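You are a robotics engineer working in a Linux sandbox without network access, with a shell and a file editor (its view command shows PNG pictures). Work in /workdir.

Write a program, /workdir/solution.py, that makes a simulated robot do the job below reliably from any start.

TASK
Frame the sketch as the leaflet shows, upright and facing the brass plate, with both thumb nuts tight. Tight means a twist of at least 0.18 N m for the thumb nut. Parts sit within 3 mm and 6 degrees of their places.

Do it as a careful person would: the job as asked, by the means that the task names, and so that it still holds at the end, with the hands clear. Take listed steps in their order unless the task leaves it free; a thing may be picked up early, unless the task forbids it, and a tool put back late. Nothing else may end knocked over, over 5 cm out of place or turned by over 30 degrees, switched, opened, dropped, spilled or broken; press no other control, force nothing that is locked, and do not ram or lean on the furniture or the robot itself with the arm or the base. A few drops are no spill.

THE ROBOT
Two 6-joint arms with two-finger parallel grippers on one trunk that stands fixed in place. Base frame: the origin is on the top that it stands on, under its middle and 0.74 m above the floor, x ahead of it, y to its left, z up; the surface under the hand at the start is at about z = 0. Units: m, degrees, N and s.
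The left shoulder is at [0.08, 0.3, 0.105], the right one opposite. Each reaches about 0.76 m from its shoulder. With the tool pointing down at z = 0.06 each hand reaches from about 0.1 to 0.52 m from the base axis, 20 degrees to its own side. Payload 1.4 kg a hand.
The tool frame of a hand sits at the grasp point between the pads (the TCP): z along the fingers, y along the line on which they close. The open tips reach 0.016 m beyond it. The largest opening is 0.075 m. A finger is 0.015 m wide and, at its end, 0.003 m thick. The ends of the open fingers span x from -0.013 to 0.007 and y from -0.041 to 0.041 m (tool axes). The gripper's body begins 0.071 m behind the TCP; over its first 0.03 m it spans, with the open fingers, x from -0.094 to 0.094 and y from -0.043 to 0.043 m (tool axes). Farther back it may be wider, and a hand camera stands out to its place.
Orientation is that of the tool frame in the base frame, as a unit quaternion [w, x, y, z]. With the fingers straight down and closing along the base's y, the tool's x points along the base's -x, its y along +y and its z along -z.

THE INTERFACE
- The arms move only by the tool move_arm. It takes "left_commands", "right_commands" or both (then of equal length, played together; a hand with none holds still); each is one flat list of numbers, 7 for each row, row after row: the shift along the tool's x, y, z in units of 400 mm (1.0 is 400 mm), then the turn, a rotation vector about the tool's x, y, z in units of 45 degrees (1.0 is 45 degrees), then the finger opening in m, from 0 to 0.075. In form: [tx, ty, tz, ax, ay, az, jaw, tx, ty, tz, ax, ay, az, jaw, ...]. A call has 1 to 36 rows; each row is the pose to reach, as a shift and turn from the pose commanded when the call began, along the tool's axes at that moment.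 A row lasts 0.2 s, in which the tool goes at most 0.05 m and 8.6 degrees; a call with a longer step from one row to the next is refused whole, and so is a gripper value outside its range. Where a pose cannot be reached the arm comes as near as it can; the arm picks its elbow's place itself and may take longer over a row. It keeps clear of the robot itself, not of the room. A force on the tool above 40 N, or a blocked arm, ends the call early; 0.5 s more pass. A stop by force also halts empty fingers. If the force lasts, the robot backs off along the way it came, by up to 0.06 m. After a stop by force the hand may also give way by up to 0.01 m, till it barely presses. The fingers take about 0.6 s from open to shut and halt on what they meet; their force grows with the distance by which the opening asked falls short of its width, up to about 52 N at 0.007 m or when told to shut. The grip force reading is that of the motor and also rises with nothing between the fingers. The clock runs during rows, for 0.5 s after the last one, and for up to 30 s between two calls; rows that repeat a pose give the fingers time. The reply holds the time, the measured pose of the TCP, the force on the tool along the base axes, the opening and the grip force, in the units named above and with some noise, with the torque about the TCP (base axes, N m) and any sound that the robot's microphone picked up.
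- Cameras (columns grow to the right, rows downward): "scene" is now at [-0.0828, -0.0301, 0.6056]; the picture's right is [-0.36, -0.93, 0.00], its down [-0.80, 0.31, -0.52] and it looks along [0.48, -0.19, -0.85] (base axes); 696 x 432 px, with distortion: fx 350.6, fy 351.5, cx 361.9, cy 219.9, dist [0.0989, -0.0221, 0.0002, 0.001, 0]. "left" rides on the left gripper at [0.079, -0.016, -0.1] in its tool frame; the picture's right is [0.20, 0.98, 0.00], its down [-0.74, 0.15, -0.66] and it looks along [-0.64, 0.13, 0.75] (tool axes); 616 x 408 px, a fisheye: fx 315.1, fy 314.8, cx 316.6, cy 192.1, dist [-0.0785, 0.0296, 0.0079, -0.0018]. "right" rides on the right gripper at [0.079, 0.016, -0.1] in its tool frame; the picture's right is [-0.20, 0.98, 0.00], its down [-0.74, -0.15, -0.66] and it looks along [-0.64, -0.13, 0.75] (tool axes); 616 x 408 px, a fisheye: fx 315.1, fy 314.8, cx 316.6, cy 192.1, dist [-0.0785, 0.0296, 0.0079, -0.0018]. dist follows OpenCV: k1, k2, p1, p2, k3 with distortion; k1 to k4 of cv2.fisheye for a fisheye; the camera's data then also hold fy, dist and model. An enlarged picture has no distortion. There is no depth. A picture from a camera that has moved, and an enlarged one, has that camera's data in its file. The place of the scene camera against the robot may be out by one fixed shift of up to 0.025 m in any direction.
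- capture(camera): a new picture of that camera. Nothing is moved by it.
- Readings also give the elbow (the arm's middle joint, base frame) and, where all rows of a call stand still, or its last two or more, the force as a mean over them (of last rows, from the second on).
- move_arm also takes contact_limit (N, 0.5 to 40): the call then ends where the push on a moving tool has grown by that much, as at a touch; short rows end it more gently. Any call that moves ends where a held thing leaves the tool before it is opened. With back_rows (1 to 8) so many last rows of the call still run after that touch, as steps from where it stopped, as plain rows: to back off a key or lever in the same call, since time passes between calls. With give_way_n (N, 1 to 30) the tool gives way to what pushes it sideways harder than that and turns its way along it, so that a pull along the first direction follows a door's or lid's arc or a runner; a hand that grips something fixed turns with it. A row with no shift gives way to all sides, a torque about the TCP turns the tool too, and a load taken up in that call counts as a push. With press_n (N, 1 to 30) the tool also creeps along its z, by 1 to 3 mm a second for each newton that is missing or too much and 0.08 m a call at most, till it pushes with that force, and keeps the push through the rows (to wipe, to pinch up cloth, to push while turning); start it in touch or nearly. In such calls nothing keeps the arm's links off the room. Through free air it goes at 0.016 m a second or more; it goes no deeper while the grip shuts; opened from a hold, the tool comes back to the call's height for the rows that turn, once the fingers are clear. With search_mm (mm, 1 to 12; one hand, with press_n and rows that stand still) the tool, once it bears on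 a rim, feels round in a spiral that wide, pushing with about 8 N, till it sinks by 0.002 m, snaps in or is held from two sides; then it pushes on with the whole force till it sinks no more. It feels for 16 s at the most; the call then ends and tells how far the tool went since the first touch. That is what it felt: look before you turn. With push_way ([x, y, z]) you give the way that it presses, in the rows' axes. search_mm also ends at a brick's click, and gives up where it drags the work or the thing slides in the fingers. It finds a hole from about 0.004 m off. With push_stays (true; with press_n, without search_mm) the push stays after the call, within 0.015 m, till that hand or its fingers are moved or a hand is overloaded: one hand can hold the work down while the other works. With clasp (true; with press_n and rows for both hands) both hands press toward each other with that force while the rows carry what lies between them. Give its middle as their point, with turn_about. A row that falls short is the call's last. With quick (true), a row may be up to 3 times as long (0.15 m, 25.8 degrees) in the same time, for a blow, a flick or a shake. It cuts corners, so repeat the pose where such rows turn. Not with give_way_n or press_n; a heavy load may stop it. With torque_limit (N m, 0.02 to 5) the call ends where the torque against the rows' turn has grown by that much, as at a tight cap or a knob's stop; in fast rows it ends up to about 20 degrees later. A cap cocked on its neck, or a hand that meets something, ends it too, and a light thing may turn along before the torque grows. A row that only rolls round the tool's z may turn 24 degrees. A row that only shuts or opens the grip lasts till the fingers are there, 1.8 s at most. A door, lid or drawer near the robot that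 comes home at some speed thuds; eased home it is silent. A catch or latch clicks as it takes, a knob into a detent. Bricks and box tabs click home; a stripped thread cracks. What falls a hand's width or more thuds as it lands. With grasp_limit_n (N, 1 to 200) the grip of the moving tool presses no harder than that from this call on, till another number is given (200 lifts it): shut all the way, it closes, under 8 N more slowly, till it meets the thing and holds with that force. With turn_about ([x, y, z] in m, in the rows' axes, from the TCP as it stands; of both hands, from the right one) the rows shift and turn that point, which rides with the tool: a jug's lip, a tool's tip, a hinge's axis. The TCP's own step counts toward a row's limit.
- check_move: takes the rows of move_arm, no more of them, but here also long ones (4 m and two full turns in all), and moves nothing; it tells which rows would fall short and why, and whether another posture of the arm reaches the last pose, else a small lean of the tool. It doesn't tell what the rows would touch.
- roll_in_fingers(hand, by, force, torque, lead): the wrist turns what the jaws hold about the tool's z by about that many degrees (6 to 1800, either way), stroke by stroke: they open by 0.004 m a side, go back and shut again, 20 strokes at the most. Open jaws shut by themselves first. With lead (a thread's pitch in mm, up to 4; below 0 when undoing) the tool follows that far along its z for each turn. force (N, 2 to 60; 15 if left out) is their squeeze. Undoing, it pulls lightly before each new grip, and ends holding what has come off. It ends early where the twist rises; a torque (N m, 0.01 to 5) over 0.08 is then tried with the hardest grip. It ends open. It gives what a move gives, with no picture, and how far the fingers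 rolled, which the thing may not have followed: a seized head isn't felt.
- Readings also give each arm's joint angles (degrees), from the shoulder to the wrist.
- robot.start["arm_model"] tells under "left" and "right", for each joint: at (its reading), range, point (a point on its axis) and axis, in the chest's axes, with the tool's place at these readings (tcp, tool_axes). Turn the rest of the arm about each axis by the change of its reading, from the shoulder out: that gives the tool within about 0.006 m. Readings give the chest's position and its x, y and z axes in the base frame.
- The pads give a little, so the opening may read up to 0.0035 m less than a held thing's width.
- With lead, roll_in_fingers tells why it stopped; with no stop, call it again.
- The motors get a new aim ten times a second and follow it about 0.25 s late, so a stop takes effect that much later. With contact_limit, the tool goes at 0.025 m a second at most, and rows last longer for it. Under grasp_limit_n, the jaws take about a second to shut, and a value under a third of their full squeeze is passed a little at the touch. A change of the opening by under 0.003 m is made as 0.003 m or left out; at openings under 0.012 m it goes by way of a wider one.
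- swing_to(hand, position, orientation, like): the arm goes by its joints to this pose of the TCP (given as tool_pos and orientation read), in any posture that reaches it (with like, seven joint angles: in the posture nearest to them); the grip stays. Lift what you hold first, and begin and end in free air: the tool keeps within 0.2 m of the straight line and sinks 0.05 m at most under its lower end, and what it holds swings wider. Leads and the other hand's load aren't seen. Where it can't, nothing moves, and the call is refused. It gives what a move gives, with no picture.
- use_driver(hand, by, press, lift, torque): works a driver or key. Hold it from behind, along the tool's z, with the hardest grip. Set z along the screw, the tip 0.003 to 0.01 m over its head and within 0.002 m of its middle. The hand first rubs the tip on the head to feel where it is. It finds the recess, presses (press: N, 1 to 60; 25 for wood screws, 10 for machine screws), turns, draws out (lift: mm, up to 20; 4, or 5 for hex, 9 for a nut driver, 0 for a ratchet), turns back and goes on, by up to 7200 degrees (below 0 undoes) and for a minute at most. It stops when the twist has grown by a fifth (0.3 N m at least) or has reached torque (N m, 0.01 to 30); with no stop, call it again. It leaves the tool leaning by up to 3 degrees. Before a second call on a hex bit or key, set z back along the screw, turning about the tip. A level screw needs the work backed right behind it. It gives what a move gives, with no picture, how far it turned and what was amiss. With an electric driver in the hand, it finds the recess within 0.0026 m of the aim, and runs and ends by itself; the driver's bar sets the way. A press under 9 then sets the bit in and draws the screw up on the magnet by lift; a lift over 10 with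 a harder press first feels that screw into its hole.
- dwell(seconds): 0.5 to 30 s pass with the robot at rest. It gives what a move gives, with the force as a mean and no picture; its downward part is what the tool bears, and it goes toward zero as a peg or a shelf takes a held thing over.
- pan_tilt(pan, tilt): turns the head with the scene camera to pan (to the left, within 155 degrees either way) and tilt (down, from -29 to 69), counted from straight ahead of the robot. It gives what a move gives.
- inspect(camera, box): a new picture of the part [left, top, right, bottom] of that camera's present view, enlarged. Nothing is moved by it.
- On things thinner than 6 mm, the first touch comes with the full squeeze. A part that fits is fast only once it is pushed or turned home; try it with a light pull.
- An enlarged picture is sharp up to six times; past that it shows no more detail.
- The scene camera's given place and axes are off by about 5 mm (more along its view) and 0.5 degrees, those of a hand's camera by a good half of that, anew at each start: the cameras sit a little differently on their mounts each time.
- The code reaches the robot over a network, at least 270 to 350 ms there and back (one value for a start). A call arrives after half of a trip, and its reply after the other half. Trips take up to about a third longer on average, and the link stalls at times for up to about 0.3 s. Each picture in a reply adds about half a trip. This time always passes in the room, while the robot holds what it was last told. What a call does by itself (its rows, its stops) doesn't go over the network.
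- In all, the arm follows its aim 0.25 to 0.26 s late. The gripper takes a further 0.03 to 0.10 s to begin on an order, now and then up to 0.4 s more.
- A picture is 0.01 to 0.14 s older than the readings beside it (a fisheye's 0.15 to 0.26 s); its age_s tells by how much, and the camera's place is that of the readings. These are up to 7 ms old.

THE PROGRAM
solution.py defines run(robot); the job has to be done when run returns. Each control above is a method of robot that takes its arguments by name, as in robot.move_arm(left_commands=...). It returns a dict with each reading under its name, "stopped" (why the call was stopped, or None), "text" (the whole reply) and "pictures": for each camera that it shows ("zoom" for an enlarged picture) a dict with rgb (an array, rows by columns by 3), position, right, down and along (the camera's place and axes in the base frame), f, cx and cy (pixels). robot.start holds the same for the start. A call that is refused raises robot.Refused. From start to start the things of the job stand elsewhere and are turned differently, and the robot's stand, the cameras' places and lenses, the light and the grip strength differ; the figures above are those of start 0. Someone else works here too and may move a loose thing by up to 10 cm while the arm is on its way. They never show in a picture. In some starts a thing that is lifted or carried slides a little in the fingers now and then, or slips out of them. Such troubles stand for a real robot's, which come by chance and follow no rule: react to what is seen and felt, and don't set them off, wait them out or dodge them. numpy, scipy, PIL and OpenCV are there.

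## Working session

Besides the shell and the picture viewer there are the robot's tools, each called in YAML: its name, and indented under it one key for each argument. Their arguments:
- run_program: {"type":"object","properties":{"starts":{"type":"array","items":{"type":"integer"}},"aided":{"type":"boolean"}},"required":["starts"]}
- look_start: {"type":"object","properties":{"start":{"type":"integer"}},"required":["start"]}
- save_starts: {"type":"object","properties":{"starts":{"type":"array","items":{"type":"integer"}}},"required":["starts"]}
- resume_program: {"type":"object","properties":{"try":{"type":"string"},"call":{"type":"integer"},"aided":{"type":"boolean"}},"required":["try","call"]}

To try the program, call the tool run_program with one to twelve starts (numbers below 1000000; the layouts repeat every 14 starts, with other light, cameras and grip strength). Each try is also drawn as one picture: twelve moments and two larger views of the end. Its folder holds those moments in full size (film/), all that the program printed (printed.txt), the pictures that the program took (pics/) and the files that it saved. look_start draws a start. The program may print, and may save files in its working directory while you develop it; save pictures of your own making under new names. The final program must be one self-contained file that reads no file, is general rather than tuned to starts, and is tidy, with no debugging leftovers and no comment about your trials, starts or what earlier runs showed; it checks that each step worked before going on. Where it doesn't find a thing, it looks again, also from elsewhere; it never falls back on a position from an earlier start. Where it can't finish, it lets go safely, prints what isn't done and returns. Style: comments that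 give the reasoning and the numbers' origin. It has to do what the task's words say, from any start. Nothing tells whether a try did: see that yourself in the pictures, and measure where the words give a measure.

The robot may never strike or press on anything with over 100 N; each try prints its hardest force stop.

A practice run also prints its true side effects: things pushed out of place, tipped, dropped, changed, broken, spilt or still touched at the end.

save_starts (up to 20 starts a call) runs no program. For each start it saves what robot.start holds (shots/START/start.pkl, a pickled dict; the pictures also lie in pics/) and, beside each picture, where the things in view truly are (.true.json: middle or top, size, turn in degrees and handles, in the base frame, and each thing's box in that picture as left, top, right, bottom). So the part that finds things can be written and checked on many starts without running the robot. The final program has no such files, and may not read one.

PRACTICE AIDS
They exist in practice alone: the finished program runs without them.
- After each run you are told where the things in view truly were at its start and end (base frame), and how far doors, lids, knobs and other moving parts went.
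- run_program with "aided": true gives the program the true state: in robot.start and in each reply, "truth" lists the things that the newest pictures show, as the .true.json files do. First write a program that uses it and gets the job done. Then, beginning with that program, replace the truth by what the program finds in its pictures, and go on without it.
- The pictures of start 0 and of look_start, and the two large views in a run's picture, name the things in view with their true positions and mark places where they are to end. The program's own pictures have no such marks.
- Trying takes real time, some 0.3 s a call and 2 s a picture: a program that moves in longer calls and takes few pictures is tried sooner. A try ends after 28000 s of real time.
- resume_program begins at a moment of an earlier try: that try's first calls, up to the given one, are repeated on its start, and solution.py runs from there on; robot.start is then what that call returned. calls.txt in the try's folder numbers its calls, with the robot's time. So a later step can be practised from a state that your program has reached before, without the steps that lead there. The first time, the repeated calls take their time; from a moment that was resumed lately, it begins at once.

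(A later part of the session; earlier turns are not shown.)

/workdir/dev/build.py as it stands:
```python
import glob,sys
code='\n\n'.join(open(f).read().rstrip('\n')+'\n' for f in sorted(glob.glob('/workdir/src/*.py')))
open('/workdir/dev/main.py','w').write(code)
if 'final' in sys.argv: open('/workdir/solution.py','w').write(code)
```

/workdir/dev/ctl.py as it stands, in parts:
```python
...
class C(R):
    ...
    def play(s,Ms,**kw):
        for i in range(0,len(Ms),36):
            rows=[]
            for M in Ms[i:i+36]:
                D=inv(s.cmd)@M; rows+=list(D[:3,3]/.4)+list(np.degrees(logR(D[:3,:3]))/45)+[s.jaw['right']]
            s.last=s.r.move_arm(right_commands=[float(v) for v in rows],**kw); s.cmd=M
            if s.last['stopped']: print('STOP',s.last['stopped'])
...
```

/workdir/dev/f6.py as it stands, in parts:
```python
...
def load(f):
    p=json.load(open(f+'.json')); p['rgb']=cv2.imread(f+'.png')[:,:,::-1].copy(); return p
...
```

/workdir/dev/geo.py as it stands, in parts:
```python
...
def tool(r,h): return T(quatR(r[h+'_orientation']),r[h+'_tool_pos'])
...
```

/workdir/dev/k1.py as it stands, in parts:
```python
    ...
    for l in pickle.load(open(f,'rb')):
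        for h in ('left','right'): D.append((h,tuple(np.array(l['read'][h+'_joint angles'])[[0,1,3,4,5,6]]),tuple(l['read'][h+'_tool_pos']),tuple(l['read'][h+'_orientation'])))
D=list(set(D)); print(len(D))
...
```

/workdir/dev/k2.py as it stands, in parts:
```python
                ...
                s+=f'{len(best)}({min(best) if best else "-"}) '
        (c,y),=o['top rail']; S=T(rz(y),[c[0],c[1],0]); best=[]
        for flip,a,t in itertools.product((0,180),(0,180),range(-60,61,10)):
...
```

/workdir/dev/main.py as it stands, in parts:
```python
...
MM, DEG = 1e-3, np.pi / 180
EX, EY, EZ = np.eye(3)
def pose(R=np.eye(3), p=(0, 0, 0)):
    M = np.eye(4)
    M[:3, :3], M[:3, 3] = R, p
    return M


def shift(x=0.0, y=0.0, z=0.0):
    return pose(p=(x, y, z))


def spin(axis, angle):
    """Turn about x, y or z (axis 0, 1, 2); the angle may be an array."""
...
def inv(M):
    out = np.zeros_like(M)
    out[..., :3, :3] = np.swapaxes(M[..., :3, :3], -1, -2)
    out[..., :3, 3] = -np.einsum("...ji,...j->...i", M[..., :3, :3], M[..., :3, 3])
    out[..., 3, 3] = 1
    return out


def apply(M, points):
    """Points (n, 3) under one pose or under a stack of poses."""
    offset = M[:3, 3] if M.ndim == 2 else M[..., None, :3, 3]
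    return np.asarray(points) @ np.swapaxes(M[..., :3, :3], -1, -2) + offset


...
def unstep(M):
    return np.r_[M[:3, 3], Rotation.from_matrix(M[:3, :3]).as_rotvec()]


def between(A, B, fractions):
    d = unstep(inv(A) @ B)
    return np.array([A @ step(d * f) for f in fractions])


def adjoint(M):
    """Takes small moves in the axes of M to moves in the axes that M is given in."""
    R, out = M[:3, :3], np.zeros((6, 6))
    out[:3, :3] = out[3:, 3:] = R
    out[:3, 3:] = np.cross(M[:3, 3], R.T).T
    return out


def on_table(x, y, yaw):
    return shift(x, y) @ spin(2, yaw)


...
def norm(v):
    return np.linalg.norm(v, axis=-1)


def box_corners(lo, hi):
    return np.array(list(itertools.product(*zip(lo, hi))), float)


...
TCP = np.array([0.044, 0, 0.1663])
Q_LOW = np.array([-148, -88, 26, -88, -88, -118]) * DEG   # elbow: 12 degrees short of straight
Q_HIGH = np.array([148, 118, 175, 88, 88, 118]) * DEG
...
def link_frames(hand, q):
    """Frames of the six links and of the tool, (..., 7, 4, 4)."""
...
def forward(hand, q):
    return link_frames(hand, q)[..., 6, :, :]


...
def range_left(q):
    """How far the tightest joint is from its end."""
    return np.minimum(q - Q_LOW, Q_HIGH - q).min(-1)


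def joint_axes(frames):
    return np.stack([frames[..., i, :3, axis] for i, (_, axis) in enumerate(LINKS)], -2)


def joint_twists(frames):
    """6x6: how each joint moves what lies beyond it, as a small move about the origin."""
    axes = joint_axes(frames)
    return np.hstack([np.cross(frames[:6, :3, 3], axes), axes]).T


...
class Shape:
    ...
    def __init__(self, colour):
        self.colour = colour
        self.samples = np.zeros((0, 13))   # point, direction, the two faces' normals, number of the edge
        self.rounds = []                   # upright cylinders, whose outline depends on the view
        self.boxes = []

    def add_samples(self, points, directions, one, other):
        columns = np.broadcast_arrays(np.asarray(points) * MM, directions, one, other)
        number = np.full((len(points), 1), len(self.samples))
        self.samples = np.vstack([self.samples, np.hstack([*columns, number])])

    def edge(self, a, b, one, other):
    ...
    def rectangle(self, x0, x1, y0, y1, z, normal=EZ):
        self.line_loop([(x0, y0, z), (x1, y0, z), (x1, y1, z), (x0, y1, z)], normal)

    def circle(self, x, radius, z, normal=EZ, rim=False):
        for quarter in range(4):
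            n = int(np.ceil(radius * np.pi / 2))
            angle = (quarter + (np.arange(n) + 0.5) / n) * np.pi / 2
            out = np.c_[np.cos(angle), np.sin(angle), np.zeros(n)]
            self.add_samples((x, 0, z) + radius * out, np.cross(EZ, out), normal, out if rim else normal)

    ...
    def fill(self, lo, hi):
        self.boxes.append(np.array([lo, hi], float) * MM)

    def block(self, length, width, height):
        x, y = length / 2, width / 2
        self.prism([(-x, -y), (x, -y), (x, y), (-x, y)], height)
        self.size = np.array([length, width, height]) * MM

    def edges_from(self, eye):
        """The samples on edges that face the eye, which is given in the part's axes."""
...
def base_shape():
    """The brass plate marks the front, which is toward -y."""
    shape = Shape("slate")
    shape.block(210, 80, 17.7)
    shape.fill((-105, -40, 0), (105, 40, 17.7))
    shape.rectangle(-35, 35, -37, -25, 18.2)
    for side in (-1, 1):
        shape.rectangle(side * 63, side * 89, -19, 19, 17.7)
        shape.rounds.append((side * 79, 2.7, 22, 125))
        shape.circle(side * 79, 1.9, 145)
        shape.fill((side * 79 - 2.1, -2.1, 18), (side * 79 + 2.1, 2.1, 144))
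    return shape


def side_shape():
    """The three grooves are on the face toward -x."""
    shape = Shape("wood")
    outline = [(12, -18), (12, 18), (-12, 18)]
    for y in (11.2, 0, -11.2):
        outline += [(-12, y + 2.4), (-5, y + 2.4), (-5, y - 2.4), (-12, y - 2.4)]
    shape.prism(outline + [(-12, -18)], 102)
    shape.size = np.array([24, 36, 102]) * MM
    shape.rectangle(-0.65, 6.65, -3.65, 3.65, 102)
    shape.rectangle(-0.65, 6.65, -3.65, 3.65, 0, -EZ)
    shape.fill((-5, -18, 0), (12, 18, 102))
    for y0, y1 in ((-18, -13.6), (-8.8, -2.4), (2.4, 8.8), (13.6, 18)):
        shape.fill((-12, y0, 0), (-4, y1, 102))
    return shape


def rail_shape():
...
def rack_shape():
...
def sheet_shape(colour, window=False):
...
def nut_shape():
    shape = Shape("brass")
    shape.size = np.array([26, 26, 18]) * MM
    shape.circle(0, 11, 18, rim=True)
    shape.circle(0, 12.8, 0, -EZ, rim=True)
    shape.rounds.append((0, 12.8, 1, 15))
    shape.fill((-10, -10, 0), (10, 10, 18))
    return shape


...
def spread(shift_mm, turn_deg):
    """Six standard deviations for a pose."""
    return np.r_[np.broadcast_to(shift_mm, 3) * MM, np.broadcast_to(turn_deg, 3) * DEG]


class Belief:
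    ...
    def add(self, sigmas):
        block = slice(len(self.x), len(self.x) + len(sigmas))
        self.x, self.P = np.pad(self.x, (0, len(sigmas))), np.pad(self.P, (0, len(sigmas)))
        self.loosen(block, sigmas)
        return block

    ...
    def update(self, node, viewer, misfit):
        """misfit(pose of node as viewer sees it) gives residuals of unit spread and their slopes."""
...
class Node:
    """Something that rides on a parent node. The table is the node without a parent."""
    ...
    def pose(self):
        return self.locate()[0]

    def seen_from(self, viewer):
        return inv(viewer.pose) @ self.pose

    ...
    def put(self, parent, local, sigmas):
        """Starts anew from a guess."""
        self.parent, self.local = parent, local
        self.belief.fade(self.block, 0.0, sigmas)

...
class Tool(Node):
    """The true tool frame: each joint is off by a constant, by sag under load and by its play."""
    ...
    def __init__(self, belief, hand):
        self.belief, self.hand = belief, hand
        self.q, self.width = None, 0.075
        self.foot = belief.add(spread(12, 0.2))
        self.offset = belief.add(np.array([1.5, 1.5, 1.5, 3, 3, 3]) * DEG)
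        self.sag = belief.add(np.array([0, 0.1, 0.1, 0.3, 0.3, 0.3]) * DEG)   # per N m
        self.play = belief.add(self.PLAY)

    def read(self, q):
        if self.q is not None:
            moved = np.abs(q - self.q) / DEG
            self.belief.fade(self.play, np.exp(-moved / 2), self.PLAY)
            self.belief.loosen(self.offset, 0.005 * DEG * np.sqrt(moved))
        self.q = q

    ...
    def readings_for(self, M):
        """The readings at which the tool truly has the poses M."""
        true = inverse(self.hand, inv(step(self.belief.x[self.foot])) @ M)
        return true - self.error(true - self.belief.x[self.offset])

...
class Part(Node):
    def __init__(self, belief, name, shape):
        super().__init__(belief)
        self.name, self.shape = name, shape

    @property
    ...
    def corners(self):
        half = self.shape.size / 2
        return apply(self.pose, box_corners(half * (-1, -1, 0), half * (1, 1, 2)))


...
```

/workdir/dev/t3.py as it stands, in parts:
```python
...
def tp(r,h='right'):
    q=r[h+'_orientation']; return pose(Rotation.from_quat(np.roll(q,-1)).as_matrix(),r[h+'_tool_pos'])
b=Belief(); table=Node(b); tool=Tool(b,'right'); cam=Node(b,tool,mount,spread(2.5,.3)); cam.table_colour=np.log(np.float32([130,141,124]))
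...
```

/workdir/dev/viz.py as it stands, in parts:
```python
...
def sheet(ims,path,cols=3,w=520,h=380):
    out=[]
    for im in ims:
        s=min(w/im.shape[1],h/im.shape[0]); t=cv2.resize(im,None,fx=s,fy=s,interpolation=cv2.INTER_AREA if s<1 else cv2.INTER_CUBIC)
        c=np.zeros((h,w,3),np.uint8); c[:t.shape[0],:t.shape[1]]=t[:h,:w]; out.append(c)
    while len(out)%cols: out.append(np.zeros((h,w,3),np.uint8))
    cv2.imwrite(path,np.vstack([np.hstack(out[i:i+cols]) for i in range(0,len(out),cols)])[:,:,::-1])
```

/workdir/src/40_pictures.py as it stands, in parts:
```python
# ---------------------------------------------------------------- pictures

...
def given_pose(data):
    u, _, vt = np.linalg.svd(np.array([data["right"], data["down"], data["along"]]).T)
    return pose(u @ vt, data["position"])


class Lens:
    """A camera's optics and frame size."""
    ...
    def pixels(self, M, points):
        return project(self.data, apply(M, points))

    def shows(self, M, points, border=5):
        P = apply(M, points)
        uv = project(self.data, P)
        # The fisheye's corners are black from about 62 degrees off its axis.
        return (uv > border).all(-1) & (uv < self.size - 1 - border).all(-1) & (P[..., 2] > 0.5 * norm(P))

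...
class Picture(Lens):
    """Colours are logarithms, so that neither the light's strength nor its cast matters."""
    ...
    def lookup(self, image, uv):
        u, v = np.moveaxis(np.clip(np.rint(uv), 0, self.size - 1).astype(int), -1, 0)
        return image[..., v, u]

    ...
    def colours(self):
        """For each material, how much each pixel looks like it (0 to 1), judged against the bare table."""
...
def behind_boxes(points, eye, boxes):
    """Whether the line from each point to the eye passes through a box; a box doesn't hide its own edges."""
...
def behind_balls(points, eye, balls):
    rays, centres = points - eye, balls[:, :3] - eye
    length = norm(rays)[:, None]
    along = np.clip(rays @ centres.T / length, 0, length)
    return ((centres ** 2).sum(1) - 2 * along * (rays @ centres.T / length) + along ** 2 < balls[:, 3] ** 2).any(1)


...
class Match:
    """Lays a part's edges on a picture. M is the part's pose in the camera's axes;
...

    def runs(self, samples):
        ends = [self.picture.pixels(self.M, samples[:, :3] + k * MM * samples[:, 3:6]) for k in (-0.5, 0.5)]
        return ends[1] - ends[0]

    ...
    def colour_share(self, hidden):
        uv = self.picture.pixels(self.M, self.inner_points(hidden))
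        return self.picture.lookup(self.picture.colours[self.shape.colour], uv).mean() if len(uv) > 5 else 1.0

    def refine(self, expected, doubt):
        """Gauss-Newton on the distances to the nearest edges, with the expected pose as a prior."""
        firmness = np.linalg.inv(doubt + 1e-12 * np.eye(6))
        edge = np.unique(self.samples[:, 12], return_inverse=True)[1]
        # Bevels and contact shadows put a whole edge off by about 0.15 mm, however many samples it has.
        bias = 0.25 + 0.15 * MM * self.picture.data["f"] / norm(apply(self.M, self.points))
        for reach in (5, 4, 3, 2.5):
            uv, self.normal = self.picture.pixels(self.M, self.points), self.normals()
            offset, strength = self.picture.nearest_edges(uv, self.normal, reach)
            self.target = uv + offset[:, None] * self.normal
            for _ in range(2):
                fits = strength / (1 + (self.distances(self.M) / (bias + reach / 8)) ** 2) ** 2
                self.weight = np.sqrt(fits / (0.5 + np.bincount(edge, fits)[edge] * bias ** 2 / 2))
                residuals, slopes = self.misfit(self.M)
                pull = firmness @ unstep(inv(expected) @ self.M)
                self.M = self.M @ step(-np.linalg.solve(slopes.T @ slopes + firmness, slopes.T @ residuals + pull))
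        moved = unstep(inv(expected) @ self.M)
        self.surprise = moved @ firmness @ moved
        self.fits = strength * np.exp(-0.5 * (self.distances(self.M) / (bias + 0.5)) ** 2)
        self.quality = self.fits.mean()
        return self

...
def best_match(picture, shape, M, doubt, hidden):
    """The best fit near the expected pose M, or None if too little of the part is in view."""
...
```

```bash
cd /workdir; cat > src/50_arm.py <<'EOF'
# ---------------------------------------------------------------- the arm
# Its bulk is a set of balls (x, y, z, radius), fitted to its outline in pictures.

def finger_balls():
    """One finger, a flat triangle that thickens toward the palm, with its pad at y = 0."""
    balls = []
    for z, x0, x1, thick in ((14, -6, 6, 4), (9, -10, 7, 4.5), (3, -14, 7, 6), (-4, -20, 8, 7.5), (-13, -30, 9, 10),
                             (-24, -42, 9, 14), (-37, -60, 10, 19), (-50, -80, 11, 24), (-64, -94, 11, 28)):
        r = thick / 2
        balls += [(x, r, z, r) for x in np.linspace(x0 + r, x1 - r, int((x1 - x0) / (1.7 * r)) + 1)]
    return np.array(balls) * MM


FINGER = finger_balls()
PALM = np.array([(x, y, -82, 21) for x in (-74, -53, -32, -11) for y in (-24, 0, 24)]
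                + [(-44, 0, z, 32) for z in (-115, -145, -175)] + [(-78, 0, -102, 22)]) * MM
CAMERA = np.array([(88, 17, -112, 18)] + [(x, 8 + x / 10, -119, 9) for x in (0, 16, 32, 48, 64)]) * MM
LIMBS = [np.array(balls) * MM for balls in (
    [(0, 0, -75, 55), (20, 0, -10, 60)],
    [(0, 0, z, 42) for z in (45, 85, 125, 165)] + [(0, 0, 215, 56), (0, 0, 264, 60)],
    [(-55, 0, 40, 56)] + [(-60, 0, z, 40) for z in (90, 130, 170, 210)] + [(-60, 0, 245, 48)],
    [(0, 0, 40, 42), (-45, 0, 74, 40), (-72, 0, 74, 42)])]

# The joints stick until the command leads by about STICK, then slide while it leads by SLIDE.
STICK = np.array([0.5, 0.85, 0.95, 0.72, 0.8, 0.72]) * DEG
SLIDE = np.array([0.3, 0.45, 0.7, 0.5, 0.55, 0.55]) * DEG
STIFFNESS = np.array([80, 80, 80, 10, 10, 10])   # N m a radian, from the sag under a known weight
OPEN = 0.075


class Trouble(Exception):
    """A step went wrong, but may be tried again."""


class Camera(Node):
    def __init__(self, name, data, parent, local, sigmas):
        super().__init__(parent.belief, parent, local, sigmas)
        self.name, self.lens, self.table_colour = name, Lens(data), None


class Arm:
    def __init__(self, robot, belief, hand):
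        self.robot, self.hand = robot, hand
        self.tool = Tool(belief, hand)
        self.note(robot.start)
        self.aim = self.q             # the joint angles last commanded
        self.trim = np.zeros(6)       # what a command needs on top to end where it says
        self.jaw = self.width
        self.load = None
        data = robot.start["pictures"][hand]
        self.camera = Camera(hand, data, self.tool, inv(forward(hand, self.q)) @ given_pose(data), spread(2.5, 0.3))

    @property
    def q(self):
        return self.tool.q

    def note(self, reply):
        j = np.array(reply[self.hand + "_joint angles"])
        mirror = -1 if self.hand == "left" else 1
        q = np.array([mirror * j[0], j[1], j[3], j[4], mirror * (j[5] - 90), mirror * j[6]]) * DEG
        # The angles are rounded more coarsely than the TCP's place, so the latter corrects them.
        frames = link_frames(self.hand, q)
        slopes = (adjoint(shift(*-frames[6, :3, 3])) @ joint_twists(frames))[:3]
        miss = reply[self.hand + "_tool_pos"] - frames[6, :3, 3]
        self.tool.read(q + slopes.T @ np.linalg.solve(slopes @ slopes.T + 0.01 * np.eye(3), miss))
        self.width, self.reply = reply[self.hand + "_width"], reply

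    def hand_balls(self, width):
        """Fingers first, in the tool's axes."""
        finger, mirror = FINGER + (0, width / 2, 0, 0), (1, -1, 1, 1)
        return np.vstack([finger, finger * mirror, PALM, CAMERA * (mirror if self.hand == "left" else 1)])

    def balls(self, q, width):
        """The hand's balls, then the limbs' from the wrist back to the foot."""
        frames = self.tool.frames(q)
        groups = [(6, self.hand_balls(width))] + list(enumerate(LIMBS))[::-1]
        centres = np.concatenate([apply(frames[..., link, :, :], balls[:, :3]) for link, balls in groups], -2)
        return centres, np.concatenate([balls[:, 3] for _, balls in groups])

    def give(self, q):
        """How far the soft joints yield to the weight in the hand."""
        if self.load is None:
            return 0 * q
        frames = link_frames(self.hand, q)
        middle = apply(frames[..., 6, :, :] @ self.load.local, [self.load.shape.size * EZ / 2])
        torque = np.cross(middle - frames[..., :6, :3, 3], -9.81 * self.load.mass * EZ)
        return (torque * joint_axes(frames)).sum(-1) / STIFFNESS

    def play(self, path, **options):
        """Commands one row for each set of joint angles."""
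        path = np.array(path)
        path = path + self.trim - self.give(path)
        while len(path):
            moves = np.array([unstep(M) for M in inv(forward(self.hand, self.aim)) @ forward(self.hand, path[:36])])
            # A rotation vector wraps round at a half turn, so a call ends well before that.
            moves = moves[np.maximum.accumulate(norm(moves[:, 3:])) < 120 * DEG]
            rows = np.c_[moves[:, :3] / 0.4, moves[:, 3:] / (45 * DEG), np.full(len(moves), self.jaw)]
            reply = self.robot.move_arm(**{self.hand + "_commands": rows.ravel().tolist()}, **options)
            self.note(reply)
            self.aim, path = path[len(moves) - 1], path[len(moves):]
            if reply["stopped"]:
                self.lose_aim()
                raise Trouble("the arm was stopped: " + reply["stopped"])

    def lose_aim(self):
        """After a call that the robot ended by itself, the readings are the best guess of its command."""
        self.aim = self.q + self.trim - self.give(self.q)

    @property
    def wanted(self):
        """The readings that the present command stands for."""
        return self.aim - self.trim + self.give(self.aim)

    def glide(self, *stops, pace=1.0):
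        """Through these joint angles in free air, easing in and out at each."""
        path = [self.wanted]
        for stop in stops:
            start = path[-1]
            poses = forward(self.hand, np.linspace(start, stop, 9))
            moves = np.array([unstep(M) for M in inv(poses[:-1]) @ poses[1:]])
            # At the eased move's fastest, a row goes 40 mm or turns 7 degrees.
            rows = 8 * np.pi / 2 * max(norm(moves[:, :3]).max() / 0.04, norm(moves[:, 3:]).max() / (7 * DEG))
            fractions = (1 - np.cos(np.linspace(0, np.pi, int(rows / pace) + 3)[1:])) / 2
            path += list(start + np.outer(fractions, stop - start))
        self.play(path[1:] + path[-1:])

    def follow(self, path):
        """Keeps close to a path of readings, each joint commanded ahead by its friction."""
        speeds = np.gradient(np.vstack([self.q, path]), axis=0)[1:] * len(path)
        led = path + SLIDE * np.clip(speeds / (0.4 * DEG), -1, 1)
        self.play([*led, led[-1], led[-1], path[-1]])

    def straight(self, M, mm_a_row=6):
        """Takes the true tool along a straight line to the pose M."""
        move = unstep(inv(self.tool.pose) @ M)
        rows = int(max(norm(move[:3]) / (mm_a_row * MM), norm(move[3:]) / (mm_a_row * 0.5 * DEG))) + 2
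        path = self.tool.readings_for(between(self.tool.pose, M, np.arange(1, rows + 1) / rows))
        if range_left(path).min() < -1.5 * DEG:
            raise Trouble("a straight move is out of reach")
        self.follow(np.clip(path, Q_LOW, Q_HIGH))

    def settle(self, q, free=True):
        """Friction would leave each joint up to a degree short. Rocking all of them about the goal,
        less and less, leaves about a tenth. In free air, what then remains is put down to the trim."""
        if abs(q - self.wanted).max() > 1.5 * DEG:
            self.glide(q)
        swings = np.repeat([1.5, -1.4, 1.3, -1.2, 1.1, -1, 0.9, -0.8, 0.7, -0.6, 0.5, 0], 3)
        swings = np.convolve(swings, [0.5, 0.5])[:36]
        self.play(q + np.outer(swings, np.array([0.5, 0.6, 1.1, 0.8, 0.9, 0.9]) * DEG))
        if free:
            miss = q - self.q
            self.trim = np.clip(self.trim + np.where(abs(miss) > 0.25 * DEG, 0.85, 0.4) * miss, -3 * DEG, 3 * DEG)

    def set_jaw(self, width):
        self.jaw = min(width, OPEN)
        self.play([self.wanted] * 4)
EOF
cat > src/60_scene.py <<'EOF'
# ---------------------------------------------------------------- looking at the table

class Scene:
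    """The robot, the parts, and the ways to find and measure them."""

    def __init__(self, robot):
        self.robot = robot
        belief = self.belief = Belief()
        self.table = Node(belief)
        self.arm, self.idle_arm = Arm(robot, belief, "right"), Arm(robot, belief, "left")
        data = robot.start["pictures"]["scene"]
        self.head = Camera("scene", data, self.table, given_pose(data), spread(12, 0.6))
        self.base = Part(belief, "base", base_shape(), mass=0.5)
        self.rack = Part(belief, "rack", rack_shape())
        self.rail = Part(belief, "top rail", rail_shape())
        self.sides = [Part(belief, "side", side_shape()) for _ in range(2)]
        self.nuts = [Part(belief, "thumb nut", nut_shape()) for _ in range(2)]
        self.sketch = Part(belief, "sketch", sheet_shape(None))
        self.mount = Part(belief, "mount", sheet_shape(None, window=True))
        self.pane = Part(belief, "pane", sheet_shape(None))
        self.sheets = [self.sketch, self.mount, self.pane]
        self.loose = [self.base, self.rack, self.rail, *self.sides, *self.nuts]

    def parts(self):
        return [part for part in self.loose + self.sheets if part.found]

    # -- pictures

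    def robot_balls(self):
        balls = [np.c_[arm.balls(arm.q, arm.width)] for arm in (self.arm, self.idle_arm)]
        head_pole = [(0, 0, 0, 0.06)] + [(0, 0, z, 0.03) for z in np.arange(0.05, 0.45, 0.04)]
        return np.vstack(balls + [head_pole])

    def balls_before(self, camera):
        """The robot's balls in the camera's axes, without those of the camera's own housing."""
        balls = self.robot_balls()
        balls[:, :3] = apply(inv(camera.pose), balls[:, :3])
        return balls[norm(balls[:, :3]) > balls[:, 3] + 0.02]

    def cover(self, camera, part):
        """A test for what the robot and the other parts hide from the camera. The pane hides nothing."""
        balls = self.balls_before(camera) + (0, 0, 0, 1 * MM)
        others = [(camera.seen_from(other), other.shape.boxes) for other in self.parts()
                  if other not in (part, self.pane)]

        def hidden(points):
            covered = behind_balls(points, np.zeros(3), balls)
            for M, boxes in others:
                covered |= behind_boxes(apply(M, points), M[:3, 3], boxes)
            return covered
        return hidden

    def snap(self, camera):
        picture = Picture(self.robot.capture(camera=camera.name)["pictures"][camera.name], camera)
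        if camera.table_colour is None:
            # Most of what lies ahead of the robot is bare table.
            spots = np.mgrid[0.05:0.4:0.01, -0.55:0.15:0.01, 0:1].reshape(3, -1).T
            M = inv(camera.pose)
            spots = spots[picture.shows(M, spots) & ~behind_balls(apply(M, spots), np.zeros(3), self.balls_before(camera))]
            u, v = picture.pixels(M, spots).astype(int).T
            camera.table_colour = np.median(picture.log[v, u], 0)
        return picture

    def zoom(self, camera, points, border=6):
        """An enlarged picture of these points of the room, or None if they aren't in view."""
        M, lens = inv(camera.pose), camera.lens
        points = points[lens.shows(M, points, border=0)]
        if len(points) == 0:
            return None
        uv = lens.pixels(M, points)
        middle, half = (uv.min(0) + uv.max(0)) / 2, np.maximum(np.ptp(uv, axis=0) / 2 + border, 30)
        box = np.r_[np.maximum(middle - half, 0), np.minimum(middle + half, lens.size)]
        return Picture(self.robot.inspect(camera=camera.name, box=box.astype(int).tolist())["pictures"]["zoom"], camera)

    def in_view(self, camera, part):
        """The part's edges that the camera should see, as points of the room, one a millimetre."""
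        M = part.seen_from(camera)
        points = part.shape.edges_from(inv(M)[:3, 3])[:, :3]
        points = points[camera.lens.shows(M, points)]
        covered = behind_boxes(points, inv(M)[:3, 3], part.shape.boxes) | self.cover(camera, part)(apply(M, points))
        return apply(part.pose, points[~covered])

    # -- measuring

    def measure(self, picture, part):
        """Takes the part's fit into the belief. True: it is there. False: it isn't. None: can't tell."""
        camera = picture.camera
        hidden = self.cover(camera, part)
        match = best_match(picture, part.shape, part.seen_from(camera), part.doubt(camera), hidden)
        if match is None:
            return None
        if not match.convinces(hidden):
            return False
        self.belief.update(part, camera, match.misfit)
        return True

    def look(self, camera, part, *others):
        """An enlarged picture of the part, in which the others are measured too."""
        points = self.in_view(camera, part)
        if len(points) < 25:
            return None
        doubt = np.sqrt(np.linalg.eigvalsh(part.doubt(camera)[:3, :3]).max())
        border = 6 + 2.5 * doubt * camera.lens.data["f"] / norm(points - camera.pose[:3, 3]).mean()
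        picture = self.zoom(camera, points, border)
        for other in others:
            self.measure(picture, other)
        return self.measure(picture, part)

    # -- finding

    def overview(self, camera):
        """A whole picture, kept with what is needed to search it later. Known parts in it set the camera right."""
        picture = self.snap(camera)
        for part in (self.base, self.rack, self.rail):
            if part.parent is self.table and len(self.in_view(camera, part)) > 300:
                self.measure(picture, part)
        picture.q, picture.free = self.arm.q, np.ones(picture.size[::-1], np.float32)
        balls = self.balls_before(camera)
        balls = balls[balls[:, 2] > 0.2 * norm(balls[:, :3])]
        for uv, ball in zip(picture.pixels(np.eye(4), balls[:, :3]), balls):
            rim = ball[:3] + 1.1 * ball[3] * np.vstack([np.eye(3), -np.eye(3)])
            radius = np.percentile(norm(picture.pixels(np.eye(4), rim) - uv), 70) + 3
            cv2.circle(picture.free, uv.astype(int).tolist(), int(min(radius, 200)), 0, -1)
        return picture

    def viewpoint(self, picture):
        """Where that picture was taken from, by what is known now."""
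        camera = picture.camera
        if camera is self.head:
            return camera.pose
        return self.arm.tool.frames(picture.q)[6] @ camera.seen_from(self.arm.tool)

    def candidates(self, part, pictures):
        """Poses on the table at which the part would cover pixels of its colour in all pictures."""
        cell, views = 4 * MM, []
        xs, ys = np.arange(-0.08, 0.54, cell), np.arange(-0.68, 0.28, cell)
        for picture in pictures:
            M, free = inv(self.viewpoint(picture)), picture.free.copy()
            for other in self.parts():
                for lo, hi in other.shape.hull if other is not part else ():
                    corners = apply(other.pose, box_corners(lo - 2 * MM, hi + 2 * MM))
                    if apply(M, corners)[:, 2].min() > 0.02:
                        cv2.fillConvexPoly(free, cv2.convexHull(picture.pixels(M, corners).astype(np.int32)), 0)
            views.append((picture, M, free))
        found = []
        for rest in part.shape.rests:
            length, width, height = np.ptp(apply(rest, part.shape.corners()), axis=0)
            seen, coloured = np.zeros((2, len(xs), len(ys)))
            for z in height * np.array([0.15, 0.5, 0.85]):
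                grid = np.stack(np.meshgrid(xs, ys, z, indexing="ij"), -1)[:, :, 0]
                for picture, M, free in views:
                    uv = picture.pixels(M, grid)
                    weight = picture.shows(M, grid) * picture.lookup(free, uv) / 3
                    seen += weight
                    coloured += weight * picture.lookup(picture.colours[part.shape.colour], uv)
            reach = np.arange(-28, 29) * cell
            scores, yaws = [], np.arange(0, 180, 6 if length > 0.05 else 45) * DEG
            for yaw in yaws:
                along = np.add.outer(reach * np.cos(yaw), reach * np.sin(yaw))
                across = np.add.outer(-reach * np.sin(yaw), reach * np.cos(yaw))
                outline = ((abs(along) < length / 2) & (abs(across) < width / 2)).astype(float)
                outline /= outline.sum()
                scores.append(cv2.filter2D(coloured, -1, outline) / (cv2.filter2D(seen, -1, outline) + 0.5))
            score, turn = np.max(scores, 0), np.argmax(scores, 0)
            for _ in range(4):
                i, j = np.unravel_index(score.argmax(), score.shape)
                found.append((score[i, j], on_table(xs[i], ys[j], yaws[turn[i, j]]), rest))
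                score[np.hypot.outer(xs - xs[i], ys - ys[j]) < max(0.03, 0.4 * length)] = 0
        return [(spot, rest) for score, spot, rest in sorted(found, key=lambda f: -f[0]) if score > 0.3]

    def confirm(self, part, spot, rest, camera):
        """Fits the part to an enlarged picture of a candidate, in each way that it could be turned."""
        shape = part.shape
        slim = np.ptp(apply(rest, shape.corners()), axis=0)[0] < 0.05   # its outline doesn't tell its turn
        turns = np.arange(0, 360 / shape.turn_symmetry, 20 if slim else 180) * DEG
        sigmas = abs(adjoint(pose(rest[:3, :3].T))) @ spread((6, 6, 0.1), (0.05, 0.05, 8 if slim else 4))
        part.put(self.table, spot @ rest, sigmas)
        seen = len(self.in_view(camera, part))
        if seen < 0.6 * len(Match.all_in_view(shape, part.seen_from(camera))):
            part.parent = None
            return None
        picture = self.zoom(camera, part.corners(), 16)
        hidden, tried = self.cover(camera, part), []
        for turn in turns:
            part.put(self.table, spot @ spin(2, turn) @ rest, sigmas)
            match = best_match(picture, shape, part.seen_from(camera), part.doubt(camera), hidden)
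            if match is not None:
                tried.append((match.quality + match.marks_seen(), turn, match))
        if tried:
            _, turn, match = max(tried, key=lambda t: t[0])
            if match.convinces(hidden):
                part.put(self.table, spot @ spin(2, turn) @ rest, sigmas)
                self.belief.update(part, camera, match.misfit)
                return True
        part.parent = None
        return False
EOF
python - <<'EOF'
s=open('src/20_shapes.py').read()
s=s.replace('''        self.boxes = []

''','''        self.boxes = []
        self.hull = []                     # fewer boxes, to keep clear of
        self.brass_marks = []              # points that tell its front from its back
        self.rests = [np.eye(4)]           # the ways in which it can lie on the table
        self.turn_symmetry = 2             # how often it looks the same in a full turn

''',1)
s=s.replace('''        self.size = np.array([length, width, height]) * MM

''','''        self.set_size(length, width, height)

    def set_size(self, *size):
        self.size = np.array(size) * MM
        self.hull.append(np.array([self.size * (-0.5, -0.5, 0), self.size * (0.5, 0.5, 1)]))

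    def corners(self):
        return box_corners(*self.hull[0])

''',1)
s=s.replace('''    shape.rectangle(-35, 35, -37, -25, 18.2)
''','''    shape.rectangle(-35, 35, -37, -25, 18.2)
    shape.brass_marks = np.array([(x, -31, 18) for x in range(-30, 31, 5)]) * MM
    shape.turn_symmetry = 1
''')
s=s.replace('''        shape.fill((side * 79 - 2.1, -2.1, 18), (side * 79 + 2.1, 2.1, 144))
''','''        shape.fill((side * 79 - 2.1, -2.1, 18), (side * 79 + 2.1, 2.1, 144))
        shape.hull.append(np.array([(side * 79 - 3, -3, 0), (side * 79 + 3, 3, 145)]) * MM)
''')
s=s.replace('''    shape.size = np.array([24, 36, 102]) * MM
''','''    shape.set_size(24, 36, 102)
    shape.turn_symmetry = 1
    lying = spin(1, 90 * DEG) @ shift(z=-51 * MM)
    shape.rests += [shift(z=height * MM) @ spin(0, roll * DEG) @ lying for roll, height in ((90, 18), (0, 12), (180, 12))]
''')
s=s.replace('''    shape.size = np.array([26, 26, 18]) * MM
''','''    shape.set_size(26, 26, 18)
    shape.turn_symmetry = 360
''')
open('src/20_shapes.py','w').write(s)
s=open('src/30_belief.py').read()
s=s.replace('''    def __init__(self, belief, name, shape):
        super().__init__(belief)
        self.name, self.shape = name, shape
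''','''    def __init__(self, belief, name, shape, mass=0.04):
        super().__init__(belief)
        self.name, self.shape, self.mass = name, shape, mass
''')
s=s.replace('''        half = self.shape.size / 2
        return apply(self.pose, box_corners(half * (-1, -1, 0), half * (1, 1, 2)))
''','''        return apply(self.pose, np.vstack([box_corners(*box) for box in self.shape.hull]))
''')
s=s.replace("self.q, self.width = None, 0.075","self.q = None")
open('src/30_belief.py','w').write(s)
s=open('src/40_pictures.py').read()
s=s.replace('''    def refine(self, expected, doubt):''','''    def marks_seen(self):
        if len(self.shape.brass_marks) == 0:
            return 0.0
        uv = self.picture.pixels(self.M, self.shape.brass_marks)
        return self.picture.lookup(self.picture.colours["brass"], uv).mean()

    def convinces(self, hidden):
        return self.quality > 0.42 and self.surprise < 45 and self.colour_share(hidden) > 0.35

    def refine(self, expected, doubt):''')
s=s.replace('''    def runs(self, samples):''','''    @staticmethod
    def all_in_view(shape, M):
        points = shape.edges_from(inv(M)[:3, 3])[:, :3]
        return points[~behind_boxes(points, inv(M)[:3, 3], shape.boxes)]

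    def runs(self, samples):''')
open('src/40_pictures.py','w').write(s)
EOF
python dev/build.py
cat > dev/t5.py <<'EOF'
import sys,pickle,time; sys.path.insert(0,'dev')
from main import *; from dbg import *
np.set_printoptions(suppress=True,linewidth=200,precision=2)
class R:
    def capture(s,camera): return s.start
ims=[]
for i in (0,3,7,9,11):
    r=R(); r.start=pickle.load(open(f'shots/{i}/start.pkl','rb')); sc=Scene(r)
    for cam in (sc.head,sc.arm.camera)[:2 if i==0 else 1]:
        p=sc.overview(cam); im=p.data['rgb'].copy(); im[...,2]=np.where(p.free>0,im[...,2],255); ims.append(im)
sheet(ims,'/tmp/a.png',3,640,400)
# survey postures
sc.arm.tool.belief.x[:]=0
for q in ([0,-25,85,86,-20,-90],[0,-20,80,86,0,-90],[0,-10,75,86,20,-90],[0,-10,75,86,-20,-90],[0,0,70,86,-20,-90],[0,0,70,86,20,-90]):
    M=forward('right',np.array(q)*DEG); C=M@sc.arm.camera.local; print(q,M[:3,3],C[:3,3],C[:3,2],C[:3,1])
EOF
python dev/t5.py
```

```text
[0, -25, 85, 86, -20, -90] [ 0.29 -0.28  0.32] [ 0.24 -0.39  0.36] [ 0.38  0.86 -0.33] [-0.36  0.47  0.81]
[0, -20, 80, 86, 0, -90] [ 0.31 -0.34  0.33] [ 0.24 -0.42  0.4 ] [ 0.53  0.64 -0.55] [-0.24  0.74  0.63]
[0, -10, 75, 86, 20, -90] [ 0.34 -0.4   0.33] [ 0.26 -0.44  0.43] [ 0.57  0.35 -0.75] [-0.04  0.92  0.39]
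[0, -10, 75, 86, -20, -90] [ 0.35 -0.28  0.31] [ 0.3  -0.39  0.36] [ 0.35  0.86 -0.36] [-0.29  0.47  0.83]
[0, 0, 70, 86, -20, -90] [ 0.39 -0.28  0.29] [ 0.35 -0.39  0.34] [ 0.32  0.86 -0.39] [-0.22  0.47  0.86]
[0, 0, 70, 86, 20, -90] [ 0.38 -0.4   0.31] [ 0.31 -0.44  0.42] [ 0.5   0.35 -0.79] [-0.01  0.92  0.39]
```

View /tmp/a.png

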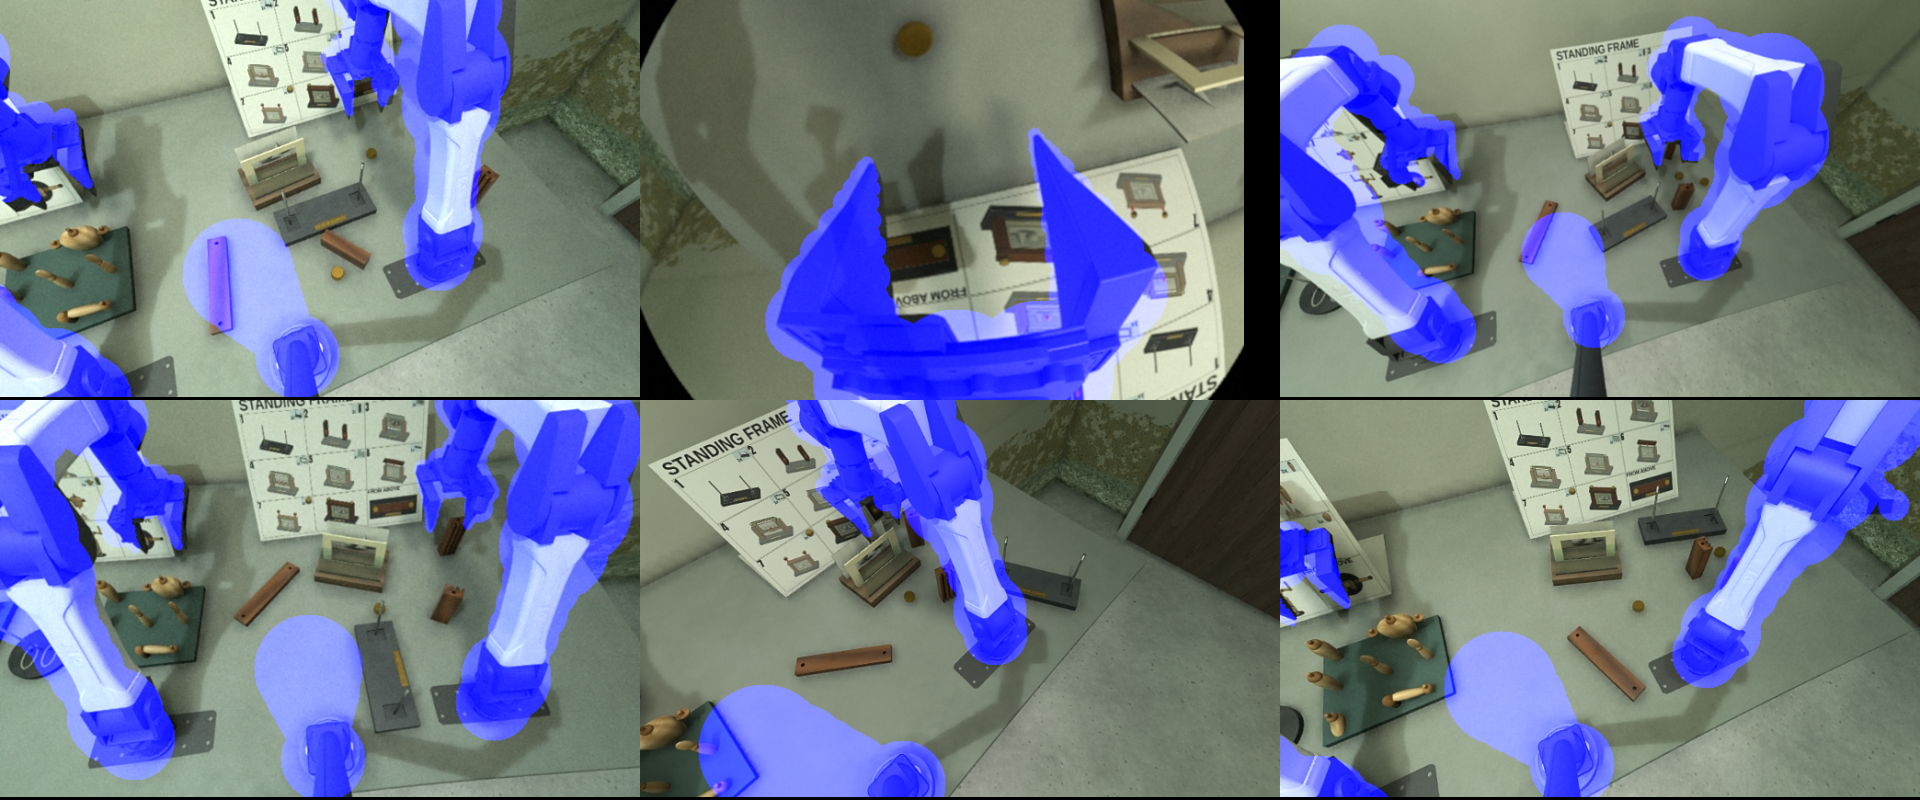

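```bash
cd /workdir; python - <<'EOF'
s=open('src/60_scene.py').read()
s=s.replace('''        head_pole = [(0, 0, 0, 0.06)] + [(0, 0, z, 0.03) for z in np.arange(0.05, 0.45, 0.04)]
        return np.vstack(balls + [head_pole])
''','''        return np.vstack(balls + [FIXTURES])
''')
open('src/60_scene.py','w').write(s)
s=open('src/50_arm.py').read()
s=s.replace('''
# The joints stick''','''# The head's leaning pole, and the flat plate under the right arm.
FIXTURES = np.array([(0, 0, 0, 58)] + [(-0.28 * z, 0, z, 26) for z in range(50, 450, 35)]
                    + [(60 + x, -300 + y, -12, 28) for x in (-18, 18) for y in (-82, -55, 55, 82)]) * MM

# The joints stick''')
open('src/50_arm.py','w').write(s)
EOF
python dev/build.py; cat >> dev/t5.py <<'EOF'
print()
for q in ([0,-25,100,86,25,-90],[0,-15,95,86,25,-90],[0,-10,90,86,25,-90],[0,-20,100,86,20,-100],[0,-30,110,86,20,-100],[0,-20,100,86,-20,100]):
    M=forward('right',np.array(q)*DEG); C=M@sc.arm.camera.local; c,r=sc.arm.balls(np.array(q)*DEG,.075); print(q,M[:3,3],C[:3,3],C[:3,2],C[:3,1],(c[:,2]-r)[:-14].min())
EOF
python dev/t5.py | tail -6
```

```text
[0, -25, 100, 86, 25, -90] [ 0.26 -0.41  0.27] [ 0.2  -0.44  0.38] [ 0.44  0.26 -0.86] [0.05 0.95 0.32] 0.2422822595162839
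[0, -15, 95, 86, 25, -90] [ 0.29 -0.41  0.26] [ 0.25 -0.44  0.38] [ 0.36  0.26 -0.89] [0.08 0.95 0.31] 0.23612807694420856
[0, -10, 90, 86, 25, -90] [ 0.31 -0.41  0.27] [ 0.27 -0.44  0.38] [ 0.36  0.26 -0.89] [0.08 0.95 0.31] 0.24111290559911758
[0, -20, 100, 86, 20, -100] [ 0.28 -0.4   0.25] [ 0.25 -0.44  0.37] [ 0.25  0.36 -0.9 ] [-0.07  0.93  0.35] 0.22413400918492865
[0, -30, 110, 86, 20, -100] [ 0.24 -0.4   0.23] [ 0.21 -0.44  0.35] [ 0.25  0.36 -0.9 ] [-0.07  0.93  0.35] 0.20468586389654064
[0, -20, 100, 86, -20, 100] [ 0.28 -0.2   0.25] [ 0.28 -0.17  0.37] [-0.01 -0.31 -0.95] [-0.36 -0.88  0.3 ] 0.22413400918492865
```

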